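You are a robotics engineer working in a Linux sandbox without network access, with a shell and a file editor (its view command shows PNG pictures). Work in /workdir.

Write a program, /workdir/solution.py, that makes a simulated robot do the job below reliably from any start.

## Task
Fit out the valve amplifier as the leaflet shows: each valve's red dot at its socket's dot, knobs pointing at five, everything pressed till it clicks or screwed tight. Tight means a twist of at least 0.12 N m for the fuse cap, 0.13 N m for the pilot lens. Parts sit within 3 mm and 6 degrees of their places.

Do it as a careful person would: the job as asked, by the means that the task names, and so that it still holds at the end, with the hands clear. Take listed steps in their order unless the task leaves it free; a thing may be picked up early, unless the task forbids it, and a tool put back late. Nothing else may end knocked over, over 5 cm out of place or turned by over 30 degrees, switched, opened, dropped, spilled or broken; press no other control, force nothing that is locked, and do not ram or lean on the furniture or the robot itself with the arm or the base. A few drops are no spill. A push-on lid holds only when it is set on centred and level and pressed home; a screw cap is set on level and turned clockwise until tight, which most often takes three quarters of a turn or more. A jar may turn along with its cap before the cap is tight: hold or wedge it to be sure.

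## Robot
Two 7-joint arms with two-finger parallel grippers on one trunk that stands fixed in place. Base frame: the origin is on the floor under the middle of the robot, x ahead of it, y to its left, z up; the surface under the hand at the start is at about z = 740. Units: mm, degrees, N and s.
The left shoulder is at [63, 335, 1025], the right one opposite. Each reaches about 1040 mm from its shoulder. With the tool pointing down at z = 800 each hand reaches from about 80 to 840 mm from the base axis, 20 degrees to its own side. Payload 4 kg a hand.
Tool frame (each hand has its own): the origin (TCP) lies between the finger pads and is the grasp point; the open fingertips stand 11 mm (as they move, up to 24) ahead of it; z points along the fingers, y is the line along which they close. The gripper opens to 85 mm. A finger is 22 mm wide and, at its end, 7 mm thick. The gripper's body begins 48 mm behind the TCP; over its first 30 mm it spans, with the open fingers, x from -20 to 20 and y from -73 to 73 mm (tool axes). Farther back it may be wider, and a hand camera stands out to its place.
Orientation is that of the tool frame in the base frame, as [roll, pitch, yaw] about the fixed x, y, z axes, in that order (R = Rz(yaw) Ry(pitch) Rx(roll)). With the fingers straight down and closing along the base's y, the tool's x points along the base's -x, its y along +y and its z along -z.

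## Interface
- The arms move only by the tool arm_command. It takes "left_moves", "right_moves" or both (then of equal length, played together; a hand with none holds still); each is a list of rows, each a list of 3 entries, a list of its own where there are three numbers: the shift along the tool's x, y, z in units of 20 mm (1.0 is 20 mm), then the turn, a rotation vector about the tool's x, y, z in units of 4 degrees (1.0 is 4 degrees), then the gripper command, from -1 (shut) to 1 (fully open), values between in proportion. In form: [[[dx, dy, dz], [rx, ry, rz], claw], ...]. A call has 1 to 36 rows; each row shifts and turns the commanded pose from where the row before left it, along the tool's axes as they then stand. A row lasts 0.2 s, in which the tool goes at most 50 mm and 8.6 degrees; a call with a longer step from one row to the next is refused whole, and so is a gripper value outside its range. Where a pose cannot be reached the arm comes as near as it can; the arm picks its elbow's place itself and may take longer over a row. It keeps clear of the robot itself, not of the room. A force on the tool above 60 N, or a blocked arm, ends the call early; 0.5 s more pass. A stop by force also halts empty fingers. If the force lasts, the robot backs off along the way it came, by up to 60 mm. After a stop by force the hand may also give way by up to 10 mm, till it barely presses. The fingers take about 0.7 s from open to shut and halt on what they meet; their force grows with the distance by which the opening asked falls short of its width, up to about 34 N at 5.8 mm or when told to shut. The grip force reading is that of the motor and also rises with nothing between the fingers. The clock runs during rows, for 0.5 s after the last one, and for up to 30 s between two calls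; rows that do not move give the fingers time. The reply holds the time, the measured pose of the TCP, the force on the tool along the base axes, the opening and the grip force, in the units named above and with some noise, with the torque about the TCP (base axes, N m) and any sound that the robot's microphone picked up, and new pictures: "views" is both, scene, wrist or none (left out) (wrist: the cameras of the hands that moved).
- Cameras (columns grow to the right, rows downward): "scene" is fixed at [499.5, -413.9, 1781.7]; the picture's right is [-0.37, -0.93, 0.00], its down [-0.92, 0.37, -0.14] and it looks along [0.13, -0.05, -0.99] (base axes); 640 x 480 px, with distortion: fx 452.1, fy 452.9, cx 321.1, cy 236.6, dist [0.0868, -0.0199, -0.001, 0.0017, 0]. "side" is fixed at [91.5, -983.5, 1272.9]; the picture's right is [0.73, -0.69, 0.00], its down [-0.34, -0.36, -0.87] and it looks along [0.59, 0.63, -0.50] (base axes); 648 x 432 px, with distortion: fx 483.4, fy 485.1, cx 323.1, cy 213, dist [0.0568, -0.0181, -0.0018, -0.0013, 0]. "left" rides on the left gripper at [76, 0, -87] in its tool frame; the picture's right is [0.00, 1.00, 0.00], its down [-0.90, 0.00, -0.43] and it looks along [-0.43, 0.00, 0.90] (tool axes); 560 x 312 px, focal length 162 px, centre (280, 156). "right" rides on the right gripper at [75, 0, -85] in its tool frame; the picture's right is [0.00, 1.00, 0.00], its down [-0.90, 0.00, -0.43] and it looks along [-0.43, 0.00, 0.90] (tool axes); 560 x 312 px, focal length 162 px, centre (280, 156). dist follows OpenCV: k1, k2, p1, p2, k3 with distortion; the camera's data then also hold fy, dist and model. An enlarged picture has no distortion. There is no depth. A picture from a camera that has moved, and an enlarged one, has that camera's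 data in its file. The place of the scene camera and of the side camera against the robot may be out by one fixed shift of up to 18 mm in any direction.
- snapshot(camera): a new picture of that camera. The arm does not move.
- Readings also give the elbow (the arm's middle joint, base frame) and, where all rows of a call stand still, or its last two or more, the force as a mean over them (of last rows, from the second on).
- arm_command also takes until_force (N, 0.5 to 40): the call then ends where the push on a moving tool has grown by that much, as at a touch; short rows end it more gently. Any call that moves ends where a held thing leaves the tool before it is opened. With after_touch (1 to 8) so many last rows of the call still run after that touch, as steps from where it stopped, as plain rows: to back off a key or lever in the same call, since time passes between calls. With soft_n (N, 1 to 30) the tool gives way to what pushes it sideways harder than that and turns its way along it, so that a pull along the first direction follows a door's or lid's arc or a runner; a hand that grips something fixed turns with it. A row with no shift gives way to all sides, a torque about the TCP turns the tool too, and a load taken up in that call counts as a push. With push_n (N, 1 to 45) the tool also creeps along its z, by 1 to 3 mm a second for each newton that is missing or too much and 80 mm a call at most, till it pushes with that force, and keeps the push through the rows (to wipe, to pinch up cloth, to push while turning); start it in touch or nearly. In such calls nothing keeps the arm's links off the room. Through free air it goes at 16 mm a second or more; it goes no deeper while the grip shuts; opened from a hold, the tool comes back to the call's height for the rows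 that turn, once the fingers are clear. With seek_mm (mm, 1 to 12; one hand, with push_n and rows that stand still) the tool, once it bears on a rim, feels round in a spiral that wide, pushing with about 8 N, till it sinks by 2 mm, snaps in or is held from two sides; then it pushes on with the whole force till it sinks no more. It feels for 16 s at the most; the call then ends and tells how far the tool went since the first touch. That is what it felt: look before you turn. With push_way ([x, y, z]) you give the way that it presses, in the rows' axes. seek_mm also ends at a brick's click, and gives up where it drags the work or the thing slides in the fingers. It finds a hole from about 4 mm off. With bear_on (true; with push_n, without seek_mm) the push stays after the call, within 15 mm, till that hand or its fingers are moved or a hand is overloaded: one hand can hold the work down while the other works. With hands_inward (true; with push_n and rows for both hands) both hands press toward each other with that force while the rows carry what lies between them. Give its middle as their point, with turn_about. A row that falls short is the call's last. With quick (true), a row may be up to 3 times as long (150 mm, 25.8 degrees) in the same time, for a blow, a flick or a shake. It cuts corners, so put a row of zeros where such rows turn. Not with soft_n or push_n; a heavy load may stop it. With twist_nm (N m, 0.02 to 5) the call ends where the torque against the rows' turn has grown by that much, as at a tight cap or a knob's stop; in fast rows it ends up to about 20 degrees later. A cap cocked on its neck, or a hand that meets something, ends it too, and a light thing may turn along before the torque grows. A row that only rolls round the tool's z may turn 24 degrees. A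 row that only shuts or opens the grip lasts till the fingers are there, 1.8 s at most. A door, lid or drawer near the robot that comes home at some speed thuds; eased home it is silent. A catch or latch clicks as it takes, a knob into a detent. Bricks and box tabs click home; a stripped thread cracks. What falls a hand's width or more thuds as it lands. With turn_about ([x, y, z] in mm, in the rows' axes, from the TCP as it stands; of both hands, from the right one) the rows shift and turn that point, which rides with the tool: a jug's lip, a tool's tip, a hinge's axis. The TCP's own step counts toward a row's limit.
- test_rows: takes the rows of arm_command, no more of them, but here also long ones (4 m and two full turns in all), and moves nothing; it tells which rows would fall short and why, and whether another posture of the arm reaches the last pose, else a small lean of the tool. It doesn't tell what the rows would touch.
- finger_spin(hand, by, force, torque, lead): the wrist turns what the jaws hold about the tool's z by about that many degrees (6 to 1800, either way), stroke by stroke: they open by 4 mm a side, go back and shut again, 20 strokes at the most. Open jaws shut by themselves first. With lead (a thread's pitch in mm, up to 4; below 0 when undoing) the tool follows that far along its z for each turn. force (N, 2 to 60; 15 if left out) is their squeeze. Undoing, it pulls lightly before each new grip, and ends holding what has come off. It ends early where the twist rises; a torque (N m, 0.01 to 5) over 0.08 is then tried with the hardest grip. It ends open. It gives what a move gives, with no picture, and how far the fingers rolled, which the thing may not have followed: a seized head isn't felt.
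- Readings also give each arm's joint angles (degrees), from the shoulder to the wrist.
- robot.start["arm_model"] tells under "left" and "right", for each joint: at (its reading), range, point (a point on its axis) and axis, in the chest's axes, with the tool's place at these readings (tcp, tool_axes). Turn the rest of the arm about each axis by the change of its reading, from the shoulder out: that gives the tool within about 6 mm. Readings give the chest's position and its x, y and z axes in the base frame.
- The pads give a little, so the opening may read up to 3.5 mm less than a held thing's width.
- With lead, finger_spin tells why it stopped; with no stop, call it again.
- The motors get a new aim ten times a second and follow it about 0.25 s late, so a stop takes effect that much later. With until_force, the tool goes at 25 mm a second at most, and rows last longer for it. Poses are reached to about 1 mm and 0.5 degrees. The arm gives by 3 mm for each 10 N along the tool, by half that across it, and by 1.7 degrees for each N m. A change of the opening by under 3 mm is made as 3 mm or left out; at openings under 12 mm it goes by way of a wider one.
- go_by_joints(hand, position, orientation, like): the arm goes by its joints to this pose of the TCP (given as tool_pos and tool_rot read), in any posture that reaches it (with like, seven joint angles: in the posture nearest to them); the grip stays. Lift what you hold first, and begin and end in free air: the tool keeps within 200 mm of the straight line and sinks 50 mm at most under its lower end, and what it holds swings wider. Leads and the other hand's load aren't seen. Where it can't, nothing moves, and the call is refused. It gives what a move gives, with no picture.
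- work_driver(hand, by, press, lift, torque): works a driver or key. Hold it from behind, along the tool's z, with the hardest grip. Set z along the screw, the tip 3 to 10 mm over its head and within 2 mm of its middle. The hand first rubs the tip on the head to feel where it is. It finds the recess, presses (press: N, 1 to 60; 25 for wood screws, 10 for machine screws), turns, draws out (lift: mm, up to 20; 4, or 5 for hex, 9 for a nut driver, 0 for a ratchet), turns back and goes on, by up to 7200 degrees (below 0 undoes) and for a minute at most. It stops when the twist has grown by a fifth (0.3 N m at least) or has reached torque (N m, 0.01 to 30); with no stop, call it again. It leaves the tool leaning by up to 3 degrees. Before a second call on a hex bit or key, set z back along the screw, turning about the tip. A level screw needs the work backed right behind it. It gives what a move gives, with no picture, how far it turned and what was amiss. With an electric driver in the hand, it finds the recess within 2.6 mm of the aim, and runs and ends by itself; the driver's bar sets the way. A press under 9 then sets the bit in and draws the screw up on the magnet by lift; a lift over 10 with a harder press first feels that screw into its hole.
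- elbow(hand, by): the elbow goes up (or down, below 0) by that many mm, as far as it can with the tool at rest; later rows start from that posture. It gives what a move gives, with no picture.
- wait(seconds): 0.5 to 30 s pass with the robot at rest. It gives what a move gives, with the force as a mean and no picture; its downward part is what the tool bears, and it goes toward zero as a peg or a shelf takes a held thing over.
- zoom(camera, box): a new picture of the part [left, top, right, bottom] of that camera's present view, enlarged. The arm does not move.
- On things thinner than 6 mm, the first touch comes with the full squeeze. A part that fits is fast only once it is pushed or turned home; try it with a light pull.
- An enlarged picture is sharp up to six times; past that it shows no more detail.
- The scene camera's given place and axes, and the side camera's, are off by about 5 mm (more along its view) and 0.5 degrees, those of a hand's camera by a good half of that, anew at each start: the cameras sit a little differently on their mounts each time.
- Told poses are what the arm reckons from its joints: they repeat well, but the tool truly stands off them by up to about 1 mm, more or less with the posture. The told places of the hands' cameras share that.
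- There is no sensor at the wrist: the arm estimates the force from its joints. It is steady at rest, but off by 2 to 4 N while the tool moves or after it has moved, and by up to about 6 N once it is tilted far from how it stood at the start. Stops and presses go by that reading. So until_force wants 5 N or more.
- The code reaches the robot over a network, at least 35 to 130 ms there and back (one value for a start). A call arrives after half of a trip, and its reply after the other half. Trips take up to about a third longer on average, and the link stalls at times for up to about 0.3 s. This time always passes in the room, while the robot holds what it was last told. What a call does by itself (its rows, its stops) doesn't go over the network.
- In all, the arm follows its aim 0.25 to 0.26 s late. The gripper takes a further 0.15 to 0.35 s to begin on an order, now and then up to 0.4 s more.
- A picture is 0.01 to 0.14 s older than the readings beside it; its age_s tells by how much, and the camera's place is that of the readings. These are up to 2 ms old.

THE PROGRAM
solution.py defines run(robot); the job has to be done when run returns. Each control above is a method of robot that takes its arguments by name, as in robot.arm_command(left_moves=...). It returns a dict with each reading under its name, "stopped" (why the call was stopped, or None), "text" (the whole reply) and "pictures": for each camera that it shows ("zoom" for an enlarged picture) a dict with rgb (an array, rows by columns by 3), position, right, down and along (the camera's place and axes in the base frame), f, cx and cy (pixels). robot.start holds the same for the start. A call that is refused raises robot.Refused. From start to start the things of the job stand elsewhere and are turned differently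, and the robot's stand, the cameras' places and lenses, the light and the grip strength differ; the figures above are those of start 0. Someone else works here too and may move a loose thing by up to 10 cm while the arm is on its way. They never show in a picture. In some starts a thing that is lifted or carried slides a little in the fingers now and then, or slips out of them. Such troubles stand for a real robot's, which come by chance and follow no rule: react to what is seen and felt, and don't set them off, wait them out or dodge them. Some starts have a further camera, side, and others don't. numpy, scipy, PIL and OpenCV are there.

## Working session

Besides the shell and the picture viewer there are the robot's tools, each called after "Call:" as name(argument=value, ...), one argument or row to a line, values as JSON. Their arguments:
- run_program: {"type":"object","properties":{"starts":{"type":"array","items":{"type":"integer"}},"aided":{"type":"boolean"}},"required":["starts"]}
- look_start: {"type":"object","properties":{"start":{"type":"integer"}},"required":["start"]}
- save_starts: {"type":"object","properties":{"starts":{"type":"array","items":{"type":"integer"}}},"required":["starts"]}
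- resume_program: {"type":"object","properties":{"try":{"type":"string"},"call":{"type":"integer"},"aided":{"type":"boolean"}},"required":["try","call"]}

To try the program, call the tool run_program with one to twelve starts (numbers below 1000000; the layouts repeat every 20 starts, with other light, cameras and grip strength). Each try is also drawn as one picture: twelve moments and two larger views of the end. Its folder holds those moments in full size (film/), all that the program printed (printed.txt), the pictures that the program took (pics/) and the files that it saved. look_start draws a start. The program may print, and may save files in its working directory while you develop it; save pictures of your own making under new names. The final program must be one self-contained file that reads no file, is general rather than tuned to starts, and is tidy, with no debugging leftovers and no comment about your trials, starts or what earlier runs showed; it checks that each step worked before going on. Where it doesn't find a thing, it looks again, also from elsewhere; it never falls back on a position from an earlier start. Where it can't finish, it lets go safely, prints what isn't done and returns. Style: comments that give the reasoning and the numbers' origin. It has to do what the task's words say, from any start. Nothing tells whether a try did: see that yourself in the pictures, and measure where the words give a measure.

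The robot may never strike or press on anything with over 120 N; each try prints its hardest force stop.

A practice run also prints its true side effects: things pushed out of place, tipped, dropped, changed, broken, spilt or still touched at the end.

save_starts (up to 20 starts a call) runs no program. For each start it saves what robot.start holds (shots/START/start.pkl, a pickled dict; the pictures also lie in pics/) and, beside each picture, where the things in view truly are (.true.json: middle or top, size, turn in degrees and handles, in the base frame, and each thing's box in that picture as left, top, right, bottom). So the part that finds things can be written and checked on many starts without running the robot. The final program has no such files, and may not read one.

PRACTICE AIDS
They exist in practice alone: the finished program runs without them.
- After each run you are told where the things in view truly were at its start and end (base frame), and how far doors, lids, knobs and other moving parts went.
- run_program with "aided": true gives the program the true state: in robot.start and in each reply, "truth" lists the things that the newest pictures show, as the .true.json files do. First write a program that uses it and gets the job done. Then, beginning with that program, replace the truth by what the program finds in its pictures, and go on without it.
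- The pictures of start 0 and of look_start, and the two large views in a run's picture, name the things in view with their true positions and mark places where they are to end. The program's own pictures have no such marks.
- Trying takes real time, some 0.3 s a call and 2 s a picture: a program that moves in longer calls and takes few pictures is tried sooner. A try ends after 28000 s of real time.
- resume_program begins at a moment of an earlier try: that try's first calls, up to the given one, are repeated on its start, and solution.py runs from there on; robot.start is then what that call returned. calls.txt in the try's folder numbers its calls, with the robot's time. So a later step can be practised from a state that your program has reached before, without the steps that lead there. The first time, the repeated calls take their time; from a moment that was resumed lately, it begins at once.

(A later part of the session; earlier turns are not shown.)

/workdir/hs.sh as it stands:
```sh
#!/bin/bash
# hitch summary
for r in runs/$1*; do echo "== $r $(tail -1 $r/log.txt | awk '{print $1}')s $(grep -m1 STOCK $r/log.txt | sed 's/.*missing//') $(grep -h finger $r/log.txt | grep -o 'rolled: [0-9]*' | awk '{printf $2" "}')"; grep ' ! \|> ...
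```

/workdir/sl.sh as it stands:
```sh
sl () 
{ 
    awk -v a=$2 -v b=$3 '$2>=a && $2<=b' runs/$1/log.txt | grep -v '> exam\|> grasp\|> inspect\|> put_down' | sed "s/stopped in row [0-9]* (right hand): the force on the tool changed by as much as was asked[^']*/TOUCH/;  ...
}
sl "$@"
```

Call:
run_program(
  starts=[285,286,287,288,289,290,291,292,293,294,295,296],
)

```text
start 285: the program ran to its end; ended at 1586 s after 655 calls; force stops 0; side effects: none; picture: runs/067_start285/film.png
truly, at the start (base frame, mm): pilot bulb middle [580.0, -443.0, 752.0], turned 105.0 degrees; guard rail middle [788.0, -195.0, 814.0], turned 1.0 degrees; guard rail middle [836.0, -193.0, 814.0], turned 1.0 degrees; rectifier valve middle [674.0, -107.0, 756.0], turned -8.0 degrees; power valve middle [645.0, -189.0, 798.0], turned -130.0 degrees; power valve middle [481.0, -315.0, 756.0], turned -3.0 degrees; preamp valve middle [705.0, -245.0, 782.0], turned -120.0 degrees; shield can middle [499.0, -624.0, 754.0], turned 30.0 degrees; preamp valve middle [645.0, -245.0, 782.0], turned -45.0 degrees; shield can middle [602.0, -379.0, 754.0], turned -3.0 degrees; preamp valve middle [426.0, -348.0, 750.0], turned 65.0 degrees; shield can middle [445.0, -403.0, 754.0], turned 82.0 degrees; pointer knob middle [453.0, -509.0, 750.0], turned -90.0 degrees; pointer knob middle [601.0, -588.0, 750.0], turned 117.0 degrees; pointer knob middle [619.0, -713.0, 750.0], turned -62.0 degrees; fuse cap middle [559.0, -735.0, 750.0], turned 121.0 degrees
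truly, at the end (base frame, mm): pilot bulb middle [678.0, -390.0, 806.0], turned 120.0 degrees; guard rail middle [741.0, -657.0, 844.0], turned -90.0 degrees; guard rail middle [741.0, -323.0, 844.0], turned -90.0 degrees; rectifier valve middle [795.0, -443.0, 838.0], turned -90.0 degrees; power valve middle [795.0, -545.0, 845.0], turned -90.0 degrees; power valve middle [795.0, -494.0, 845.0], turned -93.0 degrees; preamp valve middle [734.0, -522.0, 823.0], turned -91.0 degrees; shield can middle [734.0, -522.0, 826.0], turned 45.0 degrees; preamp valve middle [734.0, -470.0, 823.0], turned -90.0 degrees; shield can middle [734.0, -574.0, 826.0], turned -44.0 degrees; preamp valve middle [734.0, -574.0, 823.0], turned -90.0 degrees; shield can middle [734.0, -470.0, 826.0], turned 59.0 degrees; pointer knob middle [677.0, -460.0, 808.0], turned -90.0 degrees; pointer knob middle [677.0, -590.0, 808.0], turned -90.0 degrees; pointer knob middle [677.0, -525.0, 808.0], turned -89.0 degrees; fuse cap middle [728.0, -390.0, 807.0], turned 166.0 degrees

start 286: the program ran to its end; ended at 1720 s after 695 calls; force stops 0; side effects: none; picture: runs/067_start286/film.png
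truly, at the start (base frame, mm): pilot bulb middle [488.0, -667.0, 752.0], turned -56.0 degrees; guard rail middle [804.0, -198.0, 814.0], turned 2.0 degrees; guard rail middle [852.0, -197.0, 814.0], turned 2.0 degrees; rectifier valve middle [716.0, -98.0, 756.0], turned 63.0 degrees; power valve middle [642.0, -128.0, 756.0], turned 97.0 degrees; power valve middle [518.0, -111.0, 756.0], turned -17.0 degrees; preamp valve middle [721.0, -260.0, 782.0], turned -122.0 degrees; shield can middle [562.0, -409.0, 754.0], turned 154.0 degrees; preamp valve middle [661.0, -258.0, 782.0], turned -47.0 degrees; shield can middle [495.0, -318.0, 754.0], turned -64.0 degrees; preamp valve middle [496.0, -220.0, 750.0], turned -168.0 degrees; shield can middle [577.0, -476.0, 754.0], turned -23.0 degrees; pointer knob middle [521.0, -575.0, 750.0], turned 33.0 degrees; pointer knob middle [579.0, -561.0, 750.0], turned 73.0 degrees; pointer knob middle [442.0, -546.0, 750.0], turned -84.0 degrees; fuse cap middle [487.0, -805.0, 750.0], turned 20.0 degrees
truly, at the end (base frame, mm): pilot bulb middle [678.0, -390.0, 806.0], turned -11.0 degrees; guard rail middle [740.0, -657.0, 844.0], turned -90.0 degrees; guard rail middle [740.0, -324.0, 844.0], turned -90.0 degrees; rectifier valve middle [795.0, -443.0, 838.0], turned -89.0 degrees; power valve middle [795.0, -494.0, 845.0], turned -89.0 degrees; power valve middle [795.0, -545.0, 845.0], turned -89.0 degrees; preamp valve middle [734.0, -522.0, 823.0], turned -91.0 degrees; shield can middle [734.0, -574.0, 826.0], turned 90.0 degrees; preamp valve middle [734.0, -470.0, 823.0], turned -90.0 degrees; shield can middle [734.0, -470.0, 826.0], turned 44.0 degrees; preamp valve middle [734.0, -574.0, 823.0], turned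 -90.0 degrees; shield can middle [734.0, -522.0, 826.0], turned 44.0 degrees; pointer knob middle [677.0, -525.0, 808.0], turned -90.0 degrees; pointer knob middle [677.0, -590.0, 808.0], turned -90.0 degrees; pointer knob middle [677.0, -460.0, 808.0], turned -90.0 degrees; fuse cap middle [728.0, -390.0, 807.0], turned 69.0 degrees

start 287: the program ran to its end; ended at 1698 s after 702 calls; force stops 0; side effects: none; picture: runs/067_start287/film.png
truly, at the start (base frame, mm): glass fuse middle [588.0, -732.0, 760.0], turned -99.0 degrees; pilot bulb middle [721.0, -790.0, 752.0], turned 146.0 degrees; guard rail middle [788.0, -178.0, 814.0], turned 7.0 degrees; guard rail middle [836.0, -172.0, 814.0], turned 7.0 degrees; rectifier valve middle [705.0, -189.0, 791.0], turned -65.0 degrees; power valve middle [659.0, -125.0, 756.0], turned -51.0 degrees; power valve middle [528.0, -120.0, 756.0], turned 77.0 degrees; preamp valve middle [714.0, -297.0, 750.0], turned -85.0 degrees; shield can middle [578.0, -396.0, 754.0], turned -102.0 degrees; preamp valve middle [645.0, -245.0, 782.0], turned -45.0 degrees; shield can middle [376.0, -248.0, 754.0], turned 74.0 degrees; preamp valve middle [593.0, -321.0, 750.0], turned -110.0 degrees; shield can middle [493.0, -336.0, 754.0], turned -48.0 degrees; pointer knob middle [487.0, -476.0, 750.0], turned 22.0 degrees; pointer knob middle [576.0, -626.0, 750.0], turned 57.0 degrees; pointer knob middle [492.0, -534.0, 750.0], turned -139.0 degrees
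truly, at the end (base frame, mm): glass fuse middle [729.0, -390.0, 798.0], turned -69.0 degrees; pilot bulb middle [679.0, -390.0, 806.0], turned 176.0 degrees; guard rail middle [741.0, -657.0, 844.0], turned -90.0 degrees; guard rail middle [740.0, -323.0, 844.0], turned -90.0 degrees; rectifier valve middle [795.0, -443.0, 838.0], turned -90.0 degrees; power valve middle [795.0, -494.0, 845.0], turned -90.0 degrees; power valve middle [795.0, -545.0, 845.0], turned -89.0 degrees; shield can middle [734.0, -574.0, 826.0], turned -78.0 degrees; preamp valve middle [734.0, -470.0, 823.0], turned -90.0 degrees; shield can middle [734.0, -470.0, 826.0], turned 50.0 degrees; preamp valve middle [734.0, -522.0, 823.0], turned -89.0 degrees; shield can middle [734.0, -522.0, 826.0], turned 86.0 degrees; pointer knob middle [677.0, -525.0, 808.0], turned -90.0 degrees; pointer knob middle [677.0, -590.0, 808.0], turned -90.0 degrees; pointer knob middle [677.0, -460.0, 808.0], turned -90.0 degrees; fuse cap middle [728.0, -390.0, 807.0], turned 170.0 degrees

start 288: the program ran to its end; ended at 2006 s after 825 calls; force stops 0; side effects: none; picture: runs/067_start288/film.png
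truly, at the start (base frame, mm): pilot bulb middle [621.0, -684.0, 752.0], turned 72.0 degrees; guard rail middle [779.0, -192.0, 814.0], turned -7.0 degrees; guard rail middle [827.0, -199.0, 814.0], turned -7.0 degrees; rectifier valve middle [671.0, -72.0, 756.0], turned 90.0 degrees; power valve middle [668.0, -127.0, 756.0], turned 121.0 degrees; power valve middle [499.0, -121.0, 756.0], turned -82.0 degrees; preamp valve middle [705.0, -245.0, 782.0], turned -120.0 degrees; shield can middle [429.0, -299.0, 754.0], turned -86.0 degrees; preamp valve middle [644.0, -287.0, 750.0], turned 81.0 degrees; shield can middle [535.0, -343.0, 754.0], turned -120.0 degrees; preamp valve middle [540.0, -210.0, 750.0], turned 3.0 degrees; shield can middle [573.0, -635.0, 754.0], turned 142.0 degrees; pointer knob middle [530.0, -421.0, 750.0], turned 148.0 degrees; pointer knob middle [582.0, -508.0, 750.0], turned -127.0 degrees; pointer knob middle [515.0, -560.0, 750.0], turned -169.0 degrees; fuse cap middle [787.0, -865.0, 750.0], turned -83.0 degrees
truly, at the end (base frame, mm): guard rail middle [741.0, -657.0, 844.0], turned -90.0 degrees; guard rail middle [740.0, -323.0, 844.0], turned -90.0 degrees; rectifier valve middle [795.0, -443.0, 838.0], turned -90.0 degrees; power valve middle [795.0, -494.0, 845.0], turned -90.0 degrees; power valve middle [795.0, -545.0, 845.0], turned -90.0 degrees; preamp valve middle [734.0, -470.0, 823.0], turned -91.0 degrees; shield can middle [734.0, -470.0, 826.0], turned 43.0 degrees; preamp valve middle [734.0, -574.0, 823.0], turned -90.0 degrees; shield can middle [734.0, -522.0, 826.0], turned 170.0 degrees; preamp valve middle [734.0, -522.0, 823.0], turned -90.0 degrees; shield can middle [734.0, -574.0, 826.0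], turned -90.0 degrees; pointer knob middle [677.0, -590.0, 808.0], turned -90.0 degrees; pointer knob middle [677.0, -460.0, 808.0], turned -89.0 degrees; pointer knob middle [677.0, -525.0, 808.0], turned -91.0 degrees; fuse cap middle [728.0, -390.0, 807.0], turned -141.0 degrees; pilot lens middle [678.0, -390.0, 811.0], turned 76.0 degrees

start 289: the program ran to its end; ended at 2142 s after 887 calls; force stops 0; side effects: none; picture: runs/067_start289/film.png
truly, at the start (base frame, mm): glass fuse middle [719.0, -710.0, 760.0], turned -101.0 degrees; pilot bulb middle [526.0, -681.0, 752.0], turned 94.0 degrees; guard rail middle [788.0, -199.0, 814.0], turned 4.0 degrees; guard rail middle [836.0, -196.0, 814.0], turned 4.0 degrees; rectifier valve middle [688.0, -115.0, 756.0], turned 58.0 degrees; power valve middle [645.0, -189.0, 798.0], turned -130.0 degrees; power valve middle [431.0, -230.0, 756.0], turned 131.0 degrees; preamp valve middle [717.0, -290.0, 750.0], turned -92.0 degrees; shield can middle [536.0, -462.0, 754.0], turned 17.0 degrees; preamp valve middle [653.0, -291.0, 750.0], turned -108.0 degrees; shield can middle [447.0, -456.0, 754.0], turned 82.0 degrees; preamp valve middle [527.0, -304.0, 750.0], turned -7.0 degrees; shield can middle [592.0, -392.0, 754.0], turned 43.0 degrees; pointer knob middle [481.0, -592.0, 750.0], turned -31.0 degrees; pointer knob middle [540.0, -609.0, 750.0], turned -177.0 degrees; pointer knob middle [555.0, -545.0, 750.0], turned 39.0 degrees
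truly, at the end (base frame, mm): glass fuse middle [729.0, -390.0, 798.0], turned -71.0 degrees; pilot bulb middle [679.0, -390.0, 806.0], turned 125.0 degrees; guard rail middle [741.0, -657.0, 844.0], turned -90.0 degrees; guard rail middle [741.0, -323.0, 844.0], turned -90.0 degrees; rectifier valve middle [795.0, -443.0, 838.0], turned -90.0 degrees; power valve middle [795.0, -545.0, 845.0], turned -90.0 degrees; power valve middle [795.0, -494.0, 845.0], turned -91.0 degrees; shield can middle [734.0, -522.0, 826.0], turned 120.0 degrees; preamp valve middle [734.0, -522.0, 823.0], turned -90.0 degrees; shield can middle [734.0, -470.0, 826.0], turned -77.0 degrees; preamp valve middle [734.0, -470.0, 823.0], turned -90.0 degrees; shield can middle [734.0, -574.0, 826.0], turned -44.0 degrees; pointer knob middle [677.0, -525.0, 808.0], turned -90.0 degrees; pointer knob middle [677.0, -460.0, 808.0], turned -90.0 degrees; pointer knob middle [677.0, -590.0, 808.0], turned -90.0 degrees; fuse cap middle [728.0, -390.0, 807.0], turned 121.0 degrees

start 290: the program ran to its end; ended at 1647 s after 681 calls; force stops 0; side effects: none; picture: runs/067_start290/film.png
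truly, at the start (base frame, mm): pilot bulb middle [794.0, -810.0, 752.0], turned 144.0 degrees; guard rail middle [782.0, -196.0, 814.0], turned -6.0 degrees; guard rail middle [830.0, -201.0, 814.0], turned -6.0 degrees; rectifier valve middle [705.0, -189.0, 791.0], turned -65.0 degrees; power valve middle [667.0, -113.0, 756.0], turned 100.0 degrees; power valve middle [475.0, -199.0, 756.0], turned -22.0 degrees; preamp valve middle [705.0, -245.0, 782.0], turned -120.0 degrees; shield can middle [507.0, -299.0, 754.0], turned -144.0 degrees; preamp valve middle [645.0, -245.0, 782.0], turned -45.0 degrees; shield can middle [600.0, -320.0, 754.0], turned -45.0 degrees; preamp valve middle [471.0, -263.0, 750.0], turned -55.0 degrees; shield can middle [594.0, -394.0, 754.0], turned -2.0 degrees; pointer knob middle [478.0, -410.0, 750.0], turned 132.0 degrees; pointer knob middle [515.0, -483.0, 750.0], turned 156.0 degrees; pointer knob middle [429.0, -541.0, 750.0], turned -121.0 degrees; fuse cap middle [488.0, -582.0, 750.0], turned 157.0 degrees
truly, at the end (base frame, mm): pilot bulb middle [678.0, -390.0, 806.0], turned -156.0 degrees; guard rail middle [741.0, -657.0, 844.0], turned -90.0 degrees; guard rail middle [740.0, -323.0, 844.0], turned -90.0 degrees; rectifier valve middle [795.0, -443.0, 838.0], turned -90.0 degrees; power valve middle [795.0, -494.0, 845.0], turned -90.0 degrees; power valve middle [795.0, -545.0, 845.0], turned -89.0 degrees; preamp valve middle [734.0, -522.0, 823.0], turned -90.0 degrees; shield can middle [734.0, -470.0, 826.0], turned -60.0 degrees; preamp valve middle [735.0, -470.0, 823.0], turned -90.0 degrees; shield can middle [734.0, -522.0, 826.0], turned -105.0 degrees; preamp valve middle [734.0, -574.0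, 823.0], turned -90.0 degrees; shield can middle [734.0, -574.0, 826.0], turned 60.0 degrees; pointer knob middle [677.0, -590.0, 808.0], turned -89.0 degrees; pointer knob middle [677.0, -525.0, 808.0], turned -90.0 degrees; pointer knob middle [677.0, -460.0, 808.0], turned -90.0 degrees; fuse cap middle [728.0, -390.0, 807.0], turned -172.0 degrees

start 291: the program ran to its end; ended at 1859 s after 755 calls; force stops 0; side effects: none; picture: runs/067_start291/film.png
truly, at the start (base frame, mm): glass fuse middle [675.0, -734.0, 760.0], turned -83.0 degrees; pilot bulb middle [613.0, -609.0, 752.0], turned -99.0 degrees; guard rail middle [781.0, -177.0, 814.0], turned -13.0 degrees; guard rail middle [828.0, -187.0, 814.0], turned -13.0 degrees; rectifier valve middle [661.0, -170.0, 791.0], turned -76.0 degrees; power valve middle [603.0, -158.0, 798.0], turned -141.0 degrees; power valve middle [544.0, -146.0, 798.0], turned -41.0 degrees; preamp valve middle [705.0, -231.0, 750.0], turned -15.0 degrees; shield can middle [566.0, -322.0, 754.0], turned 131.0 degrees; preamp valve middle [592.0, -213.0, 782.0], turned -56.0 degrees; shield can middle [446.0, -594.0, 754.0], turned 109.0 degrees; preamp valve middle [494.0, -158.0, 750.0], turned -27.0 degrees; shield can middle [457.0, -346.0, 754.0], turned 155.0 degrees; pointer knob middle [450.0, -482.0, 750.0], turned 73.0 degrees; pointer knob middle [531.0, -592.0, 750.0], turned 44.0 degrees; pointer knob middle [577.0, -730.0, 750.0], turned -104.0 degrees
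truly, at the end (base frame, mm): pilot bulb middle [678.0, -390.0, 806.0], turned -99.0 degrees; guard rail middle [741.0, -656.0, 844.0], turned -90.0 degrees; guard rail middle [739.0, -323.0, 844.0], turned -90.0 degrees; rectifier valve middle [795.0, -443.0, 838.0], turned -91.0 degrees; power valve middle [795.0, -545.0, 845.0], turned -91.0 degrees; power valve middle [795.0, -494.0, 845.0], turned -91.0 degrees; preamp valve middle [734.0, -522.0, 823.0], turned -90.0 degrees; shield can middle [734.0, -470.0, 826.0], turned -77.0 degrees; preamp valve middle [734.0, -470.0, 823.0], turned -90.0 degrees; shield can middle [734.0, -574.0, 826.0], turned -30.0 degrees; preamp valve middle [734.0, -574.0, 823.0], turned -90.0 degrees; shield can middle [734.0, -522.0, 826.0], turned 16.0 degrees; pointer knob middle [677.0, -525.0, 808.0], turned -89.0 degrees; pointer knob middle [677.0, -590.0, 808.0], turned -91.0 degrees; pointer knob middle [677.0, -460.0, 808.0], turned -90.0 degrees; fuse cap middle [728.0, -390.0, 807.0], turned -47.0 degrees

start 292: the program ran to its end; ended at 1807 s after 741 calls; force stops 0; side effects: none; picture: runs/067_start292/film.png
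truly, at the start (base frame, mm): glass fuse middle [610.0, -735.0, 760.0], turned -106.0 degrees; pilot bulb middle [451.0, -473.0, 752.0], turned 17.0 degrees; guard rail middle [756.0, -219.0, 814.0], turned 22.0 degrees; guard rail middle [800.0, -201.0, 814.0], turned 22.0 degrees; rectifier valve middle [641.0, -134.0, 759.0], turned 71.0 degrees; power valve middle [590.0, -184.0, 798.0], turned -146.0 degrees; power valve middle [533.0, -168.0, 798.0], turned -46.0 degrees; preamp valve middle [679.0, -249.0, 750.0], turned -20.0 degrees; shield can middle [578.0, -366.0, 754.0], turned -159.0 degrees; preamp valve middle [575.0, -238.0, 782.0], turned -61.0 degrees; shield can middle [512.0, -486.0, 754.0], turned 20.0 degrees; preamp valve middle [459.0, -211.0, 750.0], turned 142.0 degrees; shield can middle [496.0, -394.0, 754.0], turned -142.0 degrees; pointer knob middle [592.0, -520.0, 750.0], turned -127.0 degrees; pointer knob middle [572.0, -627.0, 750.0], turned 19.0 degrees; pointer knob middle [455.0, -617.0, 750.0], turned 155.0 degrees
truly, at the end (base frame, mm): pilot bulb middle [678.0, -390.0, 806.0], turned 33.0 degrees; guard rail middle [741.0, -657.0, 844.0], turned 90.0 degrees; guard rail middle [740.0, -323.0, 844.0], turned 90.0 degrees; rectifier valve middle [795.0, -443.0, 838.0], turned -90.0 degrees; power valve middle [795.0, -545.0, 845.0], turned -88.0 degrees; power valve middle [795.0, -494.0, 845.0], turned -90.0 degrees; preamp valve middle [734.0, -574.0, 823.0], turned -90.0 degrees; shield can middle [734.0, -574.0, 826.0], turned -58.0 degrees; preamp valve middle [734.0, -470.0, 823.0], turned -90.0 degrees; shield can middle [734.0, -470.0, 826.0], turned 62.0 degrees; preamp valve middle [734.0, -522.0, 823.0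], turned -90.0 degrees; shield can middle [734.0, -522.0, 826.0], turned 45.0 degrees; pointer knob middle [677.0, -460.0, 808.0], turned -90.0 degrees; pointer knob middle [677.0, -590.0, 808.0], turned -88.0 degrees; pointer knob middle [677.0, -525.0, 808.0], turned -90.0 degrees; fuse cap middle [728.0, -390.0, 807.0], turned -12.0 degrees

start 293: the program ran to its end; ended at 2614 s after 1073 calls; force stops 0; side effects: none; picture: runs/067_start293/film.png
truly, at the start (base frame, mm): glass fuse middle [543.0, -708.0, 760.0], turned -72.0 degrees; pilot bulb middle [475.0, -761.0, 752.0], turned 37.0 degrees; guard rail middle [792.0, -222.0, 814.0], turned 0.0 degrees; guard rail middle [840.0, -222.0, 814.0], turned 0.0 degrees; rectifier valve middle [688.0, -108.0, 756.0], turned -174.0 degrees; power valve middle [657.0, -93.0, 756.0], turned 174.0 degrees; power valve middle [539.0, -112.0, 756.0], turned -142.0 degrees; preamp valve middle [749.0, -243.0, 750.0], turned -12.0 degrees; shield can middle [457.0, -182.0, 754.0], turned -81.0 degrees; preamp valve middle [645.0, -245.0, 782.0], turned -45.0 degrees; shield can middle [470.0, -403.0, 754.0], turned -169.0 degrees; preamp valve middle [521.0, -258.0, 750.0], turned 152.0 degrees; shield can middle [574.0, -315.0, 754.0], turned -60.0 degrees; pointer knob middle [579.0, -382.0, 750.0], turned 66.0 degrees; pointer knob middle [544.0, -546.0, 750.0], turned 146.0 degrees; pointer knob middle [473.0, -541.0, 750.0], turned -44.0 degrees
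truly, at the end (base frame, mm): glass fuse middle [729.0, -390.0, 798.0], turned -27.0 degrees; pilot bulb middle [678.0, -389.0, 806.0], turned 81.0 degrees; guard rail middle [741.0, -657.0, 844.0], turned -90.0 degrees; guard rail middle [741.0, -323.0, 844.0], turned -90.0 degrees; rectifier valve middle [795.0, -443.0, 838.0], turned -89.0 degrees; power valve middle [795.0, -494.0, 845.0], turned -89.0 degrees; power valve middle [795.0, -545.0, 845.0], turned -90.0 degrees; preamp valve middle [734.0, -574.0, 823.0], turned -89.0 degrees; shield can middle [734.0, -522.0, 826.0], turned 15.0 degrees; preamp valve middle [734.0, -470.0, 823.0], turned -90.0 degrees; shield can middle [734.0, -574.0, 826.0], turned -120.0 degrees; preamp valve middle [734.0, -522.0, 823.0], turned -89.0 degrees; shield can middle [734.0, -470.0, 826.0], turned -63.0 degrees; pointer knob middle [677.0, -590.0, 808.0], turned -90.0 degrees; pointer knob middle [677.0, -525.0, 808.0], turned -90.0 degrees; pointer knob middle [677.0, -460.0, 808.0], turned -91.0 degrees

start 294: the program ran to its end; ended at 1631 s after 700 calls; force stops 0; side effects: none; picture: runs/067_start294/film.png
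truly, at the start (base frame, mm): glass fuse middle [607.0, -703.0, 760.0], turned -89.0 degrees; pilot bulb middle [719.0, -804.0, 752.0], turned -178.0 degrees; guard rail middle [793.0, -168.0, 814.0], turned -7.0 degrees; guard rail middle [840.0, -174.0, 814.0], turned -7.0 degrees; rectifier valve middle [705.0, -189.0, 791.0], turned -65.0 degrees; power valve middle [661.0, -116.0, 756.0], turned -30.0 degrees; power valve middle [503.0, -183.0, 756.0], turned -36.0 degrees; preamp valve middle [705.0, -245.0, 782.0], turned -120.0 degrees; shield can middle [540.0, -306.0, 754.0], turned -47.0 degrees; preamp valve middle [645.0, -245.0, 782.0], turned -45.0 degrees; shield can middle [480.0, -377.0, 754.0], turned -9.0 degrees; preamp valve middle [597.0, -289.0, 750.0], turned -98.0 degrees; shield can middle [591.0, -426.0, 754.0], turned 75.0 degrees; pointer knob middle [602.0, -561.0, 750.0], turned -154.0 degrees; pointer knob middle [467.0, -564.0, 750.0], turned -32.0 degrees; pointer knob middle [575.0, -618.0, 750.0], turned -157.0 degrees
truly, at the end (base frame, mm): glass fuse middle [728.0, -390.0, 798.0], turned -59.0 degrees; pilot bulb middle [678.0, -390.0, 806.0], turned -147.0 degrees; guard rail middle [740.0, -657.0, 844.0], turned -90.0 degrees; guard rail middle [740.0, -323.0, 844.0], turned -90.0 degrees; rectifier valve middle [795.0, -443.0, 838.0], turned -90.0 degrees; power valve middle [795.0, -494.0, 845.0], turned -91.0 degrees; power valve middle [795.0, -545.0, 845.0], turned -89.0 degrees; preamp valve middle [734.0, -522.0, 823.0], turned -90.0 degrees; shield can middle [734.0, -522.0, 826.0], turned -91.0 degrees; preamp valve middle [734.0, -470.0, 823.0], turned -89.0 degrees; shield can middle [734.0, -470.0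, 826.0], turned -60.0 degrees; preamp valve middle [734.0, -574.0, 823.0], turned -90.0 degrees; shield can middle [734.0, -574.0, 826.0], turned -178.0 degrees; pointer knob middle [677.0, -590.0, 808.0], turned -90.0 degrees; pointer knob middle [677.0, -525.0, 808.0], turned -90.0 degrees; pointer knob middle [677.0, -460.0, 808.0], turned -90.0 degrees

start 295: the program ran to its end; ended at 2321 s after 983 calls; force stops 0; side effects: none; picture: runs/067_start295/film.png
truly, at the start (base frame, mm): glass fuse middle [686.0, -771.0, 760.0], turned -110.0 degrees; pilot bulb middle [564.0, -792.0, 752.0], turned 118.0 degrees; guard rail middle [796.0, -223.0, 814.0], turned 2.0 degrees; guard rail middle [844.0, -221.0, 814.0], turned 2.0 degrees; rectifier valve middle [722.0, -147.0, 791.0], turned -67.0 degrees; power valve middle [662.0, -145.0, 798.0], turned -132.0 degrees; power valve middle [476.0, -177.0, 756.0], turned 26.0 degrees; preamp valve middle [720.0, -203.0, 782.0], turned -122.0 degrees; shield can middle [428.0, -313.0, 754.0], turned -51.0 degrees; preamp valve middle [629.0, -295.0, 750.0], turned -78.0 degrees; shield can middle [478.0, -591.0, 754.0], turned -157.0 degrees; preamp valve middle [531.0, -336.0, 750.0], turned 108.0 degrees; shield can middle [592.0, -572.0, 754.0], turned -82.0 degrees; pointer knob middle [446.0, -465.0, 750.0], turned 128.0 degrees; pointer knob middle [554.0, -638.0, 750.0], turned -10.0 degrees; pointer knob middle [562.0, -726.0, 750.0], turned -153.0 degrees
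truly, at the end (base frame, mm): glass fuse middle [728.0, -390.0, 798.0], turned -80.0 degrees; pilot bulb middle [677.0, -390.0, 807.0], turned 161.0 degrees; guard rail middle [796.0, -223.0, 814.0], turned 2.0 degrees; guard rail middle [844.0, -221.0, 814.0], turned 2.0 degrees; rectifier valve middle [795.0, -443.0, 838.0], turned -89.0 degrees; power valve middle [795.0, -545.0, 845.0], turned -90.0 degrees; power valve middle [795.0, -493.0, 845.0], turned -89.0 degrees; preamp valve middle [734.0, -470.0, 823.0], turned -90.0 degrees; shield can middle [734.0, -470.0, 826.0], turned 59.0 degrees; preamp valve middle [734.0, -574.0, 823.0], turned -90.0 degrees; shield can middle [734.0, -522.0, 826.0], turned 32.0 degrees; preamp valve middle [734.0, -522.0, 823.0], turned -90.0 degrees; shield can middle [734.0, -574.0, 826.0], turned -92.0 degrees; pointer knob middle [446.0, -465.0, 750.0], turned 128.0 degrees; pointer knob middle [554.0, -638.0, 750.0], turned -10.0 degrees; pointer knob middle [562.0, -726.0, 750.0], turned -153.0 degrees
Stopped: no pilot lens could be found. Not fitted: pilot lens, fuse cap, knob, knob, knob, guard rail, guard rail.

start 296: the program ran to its end; ended at 2602 s after 1151 calls; force stops 0; side effects: va block tipped; picture: runs/067_start296/film.png
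truly, at the start (base frame, mm): pilot bulb middle [584.0, -857.0, 752.0], turned -58.0 degrees; guard rail middle [797.0, -176.0, 814.0], turned 2.0 degrees; guard rail middle [845.0, -174.0, 814.0], turned 2.0 degrees; rectifier valve middle [705.0, -189.0, 791.0], turned -65.0 degrees; power valve middle [656.0, -112.0, 756.0], turned 131.0 degrees; power valve middle [470.0, -144.0, 756.0], turned 40.0 degrees; preamp valve middle [704.0, -285.0, 750.0], turned 81.0 degrees; shield can middle [410.0, -389.0, 754.0], turned 170.0 degrees; preamp valve middle [645.0, -245.0, 782.0], turned -45.0 degrees; shield can middle [742.0, -125.0, 754.0], turned 128.0 degrees; preamp valve middle [541.0, -226.0, 750.0], turned 1.0 degrees; shield can middle [602.0, -322.0, 754.0], turned 52.0 degrees; pointer knob middle [493.0, -489.0, 750.0], turned 27.0 degrees; pointer knob middle [553.0, -509.0, 750.0], turned -119.0 degrees; pointer knob middle [480.0, -616.0, 750.0], turned 81.0 degrees; fuse cap middle [572.0, -440.0, 750.0], turned -9.0 degrees
truly, at the end (base frame, mm): pilot bulb middle [679.0, -389.0, 806.0], turned -13.0 degrees; guard rail middle [444.0, -651.0, 744.0], turned -75.0 degrees; guard rail middle [794.0, -592.0, 833.0], turned 127.0 degrees; rectifier valve middle [795.0, -443.0, 838.0], turned -90.0 degrees; power valve middle [795.0, -493.0, 845.0], turned -90.0 degrees; power valve middle [794.0, -547.0, 846.0], turned -88.0 degrees; preamp valve middle [734.0, -574.0, 823.0], turned -90.0 degrees; shield can middle [734.0, -574.0, 826.0], turned 151.0 degrees; preamp valve middle [734.0, -470.0, 823.0], turned -90.0 degrees; shield can middle [734.0, -522.0, 826.0], turned -46.0 degrees; preamp valve middle [734.0, -522.0, 823.0], turned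 -90.0 degrees; shield can middle [734.0, -470.0, 826.0], turned -88.0 degrees; pointer knob middle [677.0, -525.0, 808.0], turned -89.0 degrees; pointer knob middle [677.0, -460.0, 808.0], turned -89.0 degrees; pointer knob middle [677.0, -590.0, 808.0], turned -90.0 degrees; fuse cap middle [728.0, -390.0, 807.0], turned 6.0 degrees
Stopped: no guard rail could be found. Not fitted: guard rail, guard rail.
```

```bash
cd /workdir; ./hs.sh 067; echo; grep -n 'lens' runs/067_start295/log.txt | cut -c1-170 | head -40
```

```text
== runs/067_start285 1432s  {} 682 711 
== runs/067_start286 1520s  {} 691 691 
== runs/067_start287 1515s  {} 682 682 
== runs/067_start288 1733s  {} 682 722 
138 > nudge rectifier [671.4 -72.4 756. ] L-180
351 > nudge preamp [644.4 -287. 750.4] L167
== runs/067_start289 1949s  {} 682 711 
234 ! put_down the power did not stay where it was put
234 ! restage the power did not stay where it was put
342 > nudge preamp [717.7 -289.7 750.4] L179
368 > nudge preamp [593.6 -281.3 750.4] L172
396 ! grasp the preamp is no longer where it was
559 ! grasp the shield can is no longer where it was
== runs/067_start290 1462s  {} 692 721 
413 ! grasp the shield can is no longer where it was
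== runs/067_start291 1689s  {} 682 711 
270 > nudge preamp [494.7 -158.4 751. ] L61
433 ! install the arm has no way there
447 ! install the arm has no way there
461 ! install the arm has no way there
== runs/067_start292 1585s  {} 692 682 
143 ! grasp the rectifier is no longer where it was
162 ! grasp the rectifier is no longer where it was
== runs/067_start293 2248s  {} 692 682 
137 > nudge rectifier [686.2 -108.4 756.5] L88
154 > nudge rectifier [696.4 -109. 756.5] L88
295 ! put_down the power did not stay where it was put
295 ! restage the power did not stay where it was put
445 > nudge preamp [748.9 -241.6 750.9] L-99
471 arm_co {} [641.7 -316.9 850.4] F [1.1 -2. -2.6] w 0.0 [stopped in row 17 (right hand):
471 ! put_down stopped in row 17 (right hand): the held thing left the tool; the commanded
471 ! restage stopped in row 17 (right hand): the held thing left the tool; the commanded 
471 > recover stopped in row 17 (right hand): the held thing left the tool; the commanded 
711 ! grasp the shield can is no longer where it was
803 ! grasp the pilot lens is no longer where it was
832 ! put_down the arm does not get there
832 ! restage the arm does not get there
837 ! put_down the arm does not get there
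== runs/067_start294 1499s  {} 692 682 
284 > nudge preamp [595.9 -288.7 750.9] L-11
== runs/067_start295 2002s  {} 
558 ! install the pilot lens is not in its place
982 ! fit_part no pilot lens could be found
== runs/067_start296 2070s  {} 682 721 
326 > nudge preamp [704.3 -285.9 749.9] L168
390 ! grasp the shield can is no longer where it was
518 ! grasp the shield can is no longer where it was
957 ! install the guard rail does not find its holes
965 ! put_down the guard rail did not stay where it was put
1150 ! fit_part no guard rail could be found

8: 259  52 > examine pilot lens [ 475.8 -655.7  749.8] L-108 s1.38
9: 323  63 < examine pilot lens [ 477.3 -655.8  749.8] L-113 s1.15
232:1160 518 > fit_part pilot lens [ 677.4 -390.2  811.3] yaw0.1 s0.00
233:1175 518 > restage pilot lens [ 477.3 -655.8  749.8] L-113 s1.15 ([-19.4   0.   26.5], A[ 0. 62.  0.], 19.00, 39.00)
234:1175 518 > grasp pilot lens [ 477.3 -655.8  749.8] L-113 s1.15 ([-19.4   0.   26.5], A[ 0. 62.  0.], 19.00, 39.00)
239:1188 532 > examine pilot lens [ 444.7 -570.5  754.8] yaw-150.0 s0.00
240:1242 544 < examine pilot lens [ 446.2 -568.3  754.8] yaw-150.0 s0.96
241:1248 544 > install pilot lens [ 446.2 -568.3  754.8] yaw-150.0 s0.96 ([ 0.   0.  35.5], A[120.   0.   0.], 19, 39.00) pilot lens [ 677.4 -390.2  811.3] yaw0.1 s0.00
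242:1248 544 > grasp pilot lens [ 446.2 -568.3  754.8] yaw-150.0 s0.96 ([ 0.   0.  35.5], A[120.   0.   0.], 19, 39.00)
246:1261 556 > inspect pilot lens [ 677.4 -390.2  811.3] yaw0.1 s0.00
247:1262 558 ! install the pilot lens is not in its place
248:1262 558 > recover the pilot lens is not in its place
249:1262 558 > look_again (pilot lens [ 677.4 -390.2  811.3] yaw0.1 s0.00)
250:1267 560 STOCK missing {'pilot lens': 1}
251:1269 560 > examine pilot lens [ 660.1 -394.5  808.3] yaw0.0 s0.00
253:1298 572 > examine pilot lens [ 530.  -335.   754.8] yaw0.0 s0.00
255:1329 583 > examine pilot lens [ 774.2 -530.9  808.3] yaw0.0 s0.00
257:1358 595 > examine pilot lens [ 560.  -151.   754.8] yaw0.0 s0.00
258:1432 631 STOCK missing {'pilot lens': 1}
259:1445 631 > examine pilot lens [ 634.  -440.2  754.8] yaw0.0 s0.00
262:1490 646 > examine pilot lens [ 660.2 -395.7  808.3] yaw0.0 s0.00
264:1512 657 > examine pilot lens [ 530.  -335.   754.8] yaw0.0 s0.00
268:1569 698 STOCK missing {'pilot lens': 1}
269:1576 698 > examine pilot lens [ 660.2 -394.8  808.3] yaw0.0 s0.00
271:1600 710 > examine pilot lens [ 634.  -343.1  754.8] yaw0.0 s0.00
274:1623 723 > examine pilot lens [ 529.7 -334.8  754.8] yaw0.0 s0.00
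276:1644 734 > examine pilot lens [ 630.  -660.9  754.8] yaw0.0 s0.00
280:1666 747 > look_again () (pilot lens)
282:1690 774 STOCK missing {'pilot lens': 1}
283:1696 774 > examine pilot lens [ 530.  -335.   754.8] yaw0.0 s0.00
286:1740 810 STOCK missing {'pilot lens': 1}
287:1746 810 > examine pilot lens [ 658.6 -389.3  808.3] yaw0.0 s0.00
292:1771 826 > examine pilot lens [ 630.  -628.   754.8] yaw0.0 s0.00
295:1796 841 > examine pilot lens [ 529.1 -335.5  754.8] yaw0.0 s0.00
297:1814 851 > examine pilot lens [227.8 -67.3 754.8] yaw0.0 s0.00
299:1832 861 > look_again () (pilot lens)
312:1868 900 STOCK missing {'pilot lens': 1}
313:1874 900 > examine pilot lens [ 530.  -335.   754.8] yaw0.0 s0.00
317:1916 937 STOCK missing {'pilot lens': 1}
318:1922 937 > examine pilot lens [ 658.5 -389.8  808.3] yaw0.0 s0.00
```

```bash
cd /workdir; c=$(grep -m1 '> fit_part guard' runs/067_start296/log.txt | awk '{print $2}'); W=230 ./sl.sh 067_start296 $c 9999 | grep -v ' elbow ' | head -90
```

```text
760 < inspect knob [674.9 -590.1 807.1] yaw-0.8
760 < install True
760 > fit_part guard rail [739.7 -657.5 843.] yaw-0.1
762 < examine guard rail [845.1 -174.8 813.] yaw92.2 s1.20
764 < examine guard rail [797.1 -176.1 813.] yaw92.2 s1.17
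764 > install guard rail [797.1 -176.1 813.] yaw92.2 s1.17 ([-4.2 1.2 144.6], A[0. 26. -8.], 9.50, 29.50) guard rail [739.7 -657.5 843.] yaw-0.1
770 {until_force: 8} [796.2 -179.8 887.2] F [1.8 0.4 -0.3] w 30.0 []
776 {until_force: 8} [735.2 -657.4 941.3] F [2.6 -2.5 1.] w 8.0 []
777 {until_force: 6.0} [736.2 -657.2 940.4] F [3. -2.8 1.9] w 8.0 [TOUCH]
779 {until_force: 6.0} [735.5 -658.9 940.1] F [3.1 -2.3 2.7] w 8.0 [TOUCH]
781 {until_force: 6.0} [736.1 -655.9 940.1] F [3.2 -1.5 0.6] w 8.0 [TOUCH]
783 {until_force: 6.0} [736.7 -658.7 940.1] F [3.4 0.1 0.6] w 8.0 [TOUCH]
785 {until_force: 6.0} [735.7 -658.3 939.8] F [3.4 -1.8 0.6] w 8.0 [TOUCH]
787 {until_force: 6.0} [734.9 -656.7 939.5] F [3.9 -2.9 0.8] w 8.0 [TOUCH]
789 {until_force: 6.0} [736.2 -660.6 939.5] F [3.6 -1.7 1.4] w 8.0 [TOUCH]
791 {until_force: 6.0} [736.1 -654.9 938.8] F [2.5 -2.5 1.7] w 8.0 [TOUCH]
793 {until_force: 6.0} [737.1 -656.7 939.2] F [2.6 -2.3 0.4] w 8.0 [TOUCH]
795 {until_force: 6.0} [735.5 -655.4 939.] F [2.6 -2.2 0.3] w 8.0 [TOUCH]
797 {until_force: 6.0} [734.7 -657.8 939.] F [1.5 -2.8 1.4] w 8.0 [TOUCH]
799 {until_force: 6.0} [737.4 -657.9 938.8] F [3.1 -3. 1.1] w 8.0 [TOUCH]
801 {until_force: 6.0} [735.2 -660. 938.4] F [2.9 -1.2 1.7] w 8.0 [TOUCH]
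803 {until_force: 6.0} [738.2 -655.5 938.3] F [2.6 -0.7 0.1] w 8.0 [TOUCH]
805 {until_force: 6.0} [737.1 -660.4 938.3] F [3.2 -0.4 1.3] w 8.0 [TOUCH]
807 {until_force: 6.0} [735.9 -653.6 937.5] F [3.7 -1.7 -1.] w 8.0 [TOUCH]
809 {until_force: 6.0} [733.7 -659.4 937.9] F [2.9 -1.5 1.7] w 8.0 [TOUCH]
811 {until_force: 6.0} [735.1 -654.2 937.4] F [3.8 -2.4 1.2] w 8.0 [TOUCH]
813 {until_force: 6.0} [737.7 -654.8 937.5] F [3.3 -2. 2.] w 8.0 [TOUCH]
815 {until_force: 6.0} [734.1 -657. 937.8] F [3.1 -1.4 1.] w 8.0 [TOUCH]
817 {until_force: 6.0} [734. -656.2 937.7] F [3.9 -3.1 1.3] w 8.0 [TOUCH]
819 {until_force: 6.0} [737.5 -659.9 937.8] F [3.4 -1.8 2.1] w 8.0 [TOUCH]
821 {until_force: 6.0} [735.7 -661.6 937.7] F [2.2 -2.1 0.4] w 8.0 [TOUCH]
823 {until_force: 6.0} [737.6 -654.5 937.4] F [1.5 -3. 1.3] w 8.0 [TOUCH]
825 {until_force: 6.0} [733.7 -656. 938.] F [3. -3. 0.6] w 8.0 [TOUCH]
827 {until_force: 6.0} [735.6 -657. 938.1] F [3.3 -2.9 1.5] w 8.0 [TOUCH]
829 {until_force: 6.0} [734.8 -661.5 938.] F [2.8 -1.7 1.] w 8.0 [TOUCH]
831 {until_force: 6.0} [736.8 -652.7 937.9] F [3.1 -3.2 2.3] w 8.0 [TOUCH]
833 {until_force: 6.0} [736.6 -656.5 937.9] F [2.8 -3.6 2.4] w 8.0 [TOUCH]
835 {until_force: 6.0} [737.1 -661.4 938.4] F [3.7 -1.7 1.1] w 8.0 [TOUCH]
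837 {until_force: 6.0} [738.5 -657.4 938.] F [3.2 -0.6 1.7] w 8.0 [TOUCH]
839 {until_force: 6.0} [737.9 -659. 938.] F [2. -1.5 1.4] w 8.0 [TOUCH]
841 {until_force: 6.0} [733.6 -655. 938.5] F [2.6 -1.5 1.5] w 8.0 [TOUCH]
843 {until_force: 6.0} [736.4 -659.8 938.2] F [1.9 0.4 1.7] w 8.0 [TOUCH]
845 {until_force: 6.0} [735.1 -652.8 938.4] F [1.2 -2.4 2.2] w 8.0 [TOUCH]
847 {until_force: 6.0} [733.5 -658.3 938.5] F [1.7 -1.6 2.3] w 8.0 [TOUCH]
849 {until_force: 6.0} [736.5 -662.5 938.1] F [1.8 -0.7 0.8] w 8.0 [TOUCH]
851 {until_force: 6.0} [734.4 -660.7 938.6] F [2.5 -0.1 2.] w 8.0 [TOUCH]
853 {until_force: 6.0} [734.8 -659.3 938.5] F [2.1 -1.5 2.4] w 8.0 [TOUCH]
855 {until_force: 6.0} [735.5 -652.3 938.8] F [2.5 -3.3 1.2] w 8.0 [TOUCH]
857 {until_force: 6.0} [734.3 -653.1 938.6] F [0.9 -1.6 -0.6] w 8.0 [TOUCH]
859 {until_force: 6.0} [735.1 -663.3 938.3] F [2.1 -0.5 0.9] w 8.0 [TOUCH]
861 {until_force: 6.0} [737.3 -653.8 938.7] F [2.7 -2. 0.6] w 8.0 [TOUCH]
863 {until_force: 6.0} [737.2 -656.3 939.] F [2.8 -1.5 1.8] w 8.0 [TOUCH]
865 {until_force: 6.0} [736.2 -651.4 939.] F [3.2 -2.1 0.9] w 8.4 [TOUCH]
867 {until_force: 6.0} [739. -660.7 939.] F [2.7 -1.2 1.] w 8.0 [TOUCH]
869 {until_force: 6.0} [735. -655.4 939.1] F [1.9 -2.1 1.3] w 8.0 [TOUCH]
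871 {until_force: 6.0} [738.4 -652.7 939.5] F [0.6 -3.4 2.] w 8.0 [TOUCH]
873 {until_force: 6.0} [737.6 -663.1 939.3] F [1.4 -1.4 -0.7] w 8.0 [TOUCH]
875 {until_force: 6.0} [739.2 -658. 939.1] F [1.6 -2.4 1.] w 8.0 [TOUCH]
877 {until_force: 6.0} [736.9 -659.5 939.6] F [2.3 -1.6 0.6] w 8.0 [TOUCH]
879 {until_force: 6.0} [736.7 -657.3 939.4] F [3.2 -3.1 0.2] w 8.0 [TOUCH]
881 {until_force: 6.0} [734.2 -662.4 939.1] F [2.3 -0.9 0.] w 8.0 [TOUCH]
883 {until_force: 6.0} [738.7 -661.9 939.1] F [1.9 -1.7 -0.7] w 8.0 [TOUCH]
885 {until_force: 6.0} [734.9 -652. 939.3] F [3.5 -2.2 -0.7] w 8.4 [TOUCH]
887 {until_force: 6.0} [732.6 -658.2 939.7] F [3.4 -0.2 0.6] w 8.0 [TOUCH]
889 {until_force: 6.0} [736.8 -664. 939.3] F [2.5 -1.2 -0.9] w 8.0 [TOUCH]
891 {until_force: 6.0} [733.6 -660.9 939.8] F [3.4 -1.6 0.6] w 8.0 [TOUCH]
893 {until_force: 6.0} [738.9 -654.9 939.4] F [2.8 -2.2 -0.4] w 8.4 [TOUCH]
895 {until_force: 6.0} [739.3 -659.1 940.3] F [2.4 -0.8 -0.4] w 8.0 [TOUCH]
897 {until_force: 6.0} [737. -651.4 940.4] F [2.3 -4.1 1.] w 8.4 [TOUCH]
899 {until_force: 6.0} [732.9 -653.6 940.] F [2.3 -2.1 2.1] w 8.4 [TOUCH]
901 {until_force: 6.0} [739.7 -656. 940.3] F [3.3 -2.1 2.3] w 8.4 [TOUCH]
903 {until_force: 6.0} [732.1 -656.6 940.6] F [3.5 -2. 1.8] w 8.0 [TOUCH]
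905 {until_force: 6.0} [734.5 -651.4 941.1] F [2.4 -1.9 2.5] w 8.4 [TOUCH]
907 {until_force: 6.0} [735.8 -650. 941.4] F [1.5 -2.5 2.7] w 8.4 [TOUCH]
909 {until_force: 6.0} [735.8 -663.5 941.] F [2.5 -0.9 2.3] w 8.0 [TOUCH]
911 {until_force: 6.0} [736.9 -655.8 942.2] F [3.4 -2. 2.6] w 8.0 [TOUCH]
913 {until_force: 6.0} [733.3 -659.8 941.3] F [2.4 -0.6 1.7] w 8.0 [TOUCH]
915 {until_force: 6.0} [732.4 -652.1 942.] F [3.6 -1.7 1.] w 8.0 [TOUCH]
917 {until_force: 6.0} [736.7 -664.8 941.6] F [2.9 -1.5 1.1] w 8.0 [TOUCH]
919 {until_force: 6.0} [733.6 -654.6 941.7] F [2.6 -2.4 1.9] w 8.0 [TOUCH]
921 {until_force: 6.0} [735.6 -664.2 941.9] F [3.4 -1.4 1.] w 8.0 [TOUCH]
923 {until_force: 6.0} [737.9 -653.4 942.] F [2.1 -2.1 0.] w 8.0 [TOUCH]
925 {until_force: 6.0} [734.5 -664.5 941.8] F [1.9 -1. 1.4] w 8.0 [TOUCH]
927 {until_force: 6.0} [738. -650.8 942.3] F [1.4 -2.3 1.1] w 8.0 [TOUCH]
929 {until_force: 6.0} [732.8 -662.9 942.5] F [3.3 -0.2 1.3] w 8.0 [TOUCH]
931 {until_force: 6.0} [738.4 -655.7 942.3] F [2.8 -1.4 1.8] w 8.0 [TOUCH]
933 {until_force: 6.0} [738.7 -653.5 942.3] F [2.7 -1. 0.3] w 8.0 [TOUCH]
935 {until_force: 6.0} [733.3 -656.1 942.4] F [2.7 -0.1 0.2] w 8.0 [TOUCH]
937 {until_force: 6.0} [732.1 -654.6 942.6] F [3. -1.2 1.5] w 8.0 [TOUCH]
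939 {until_force: 6.0} [736.7 -649.7 942.6] F [1.4 -1.9 1.3] w 8.0 [TOUCH]
```

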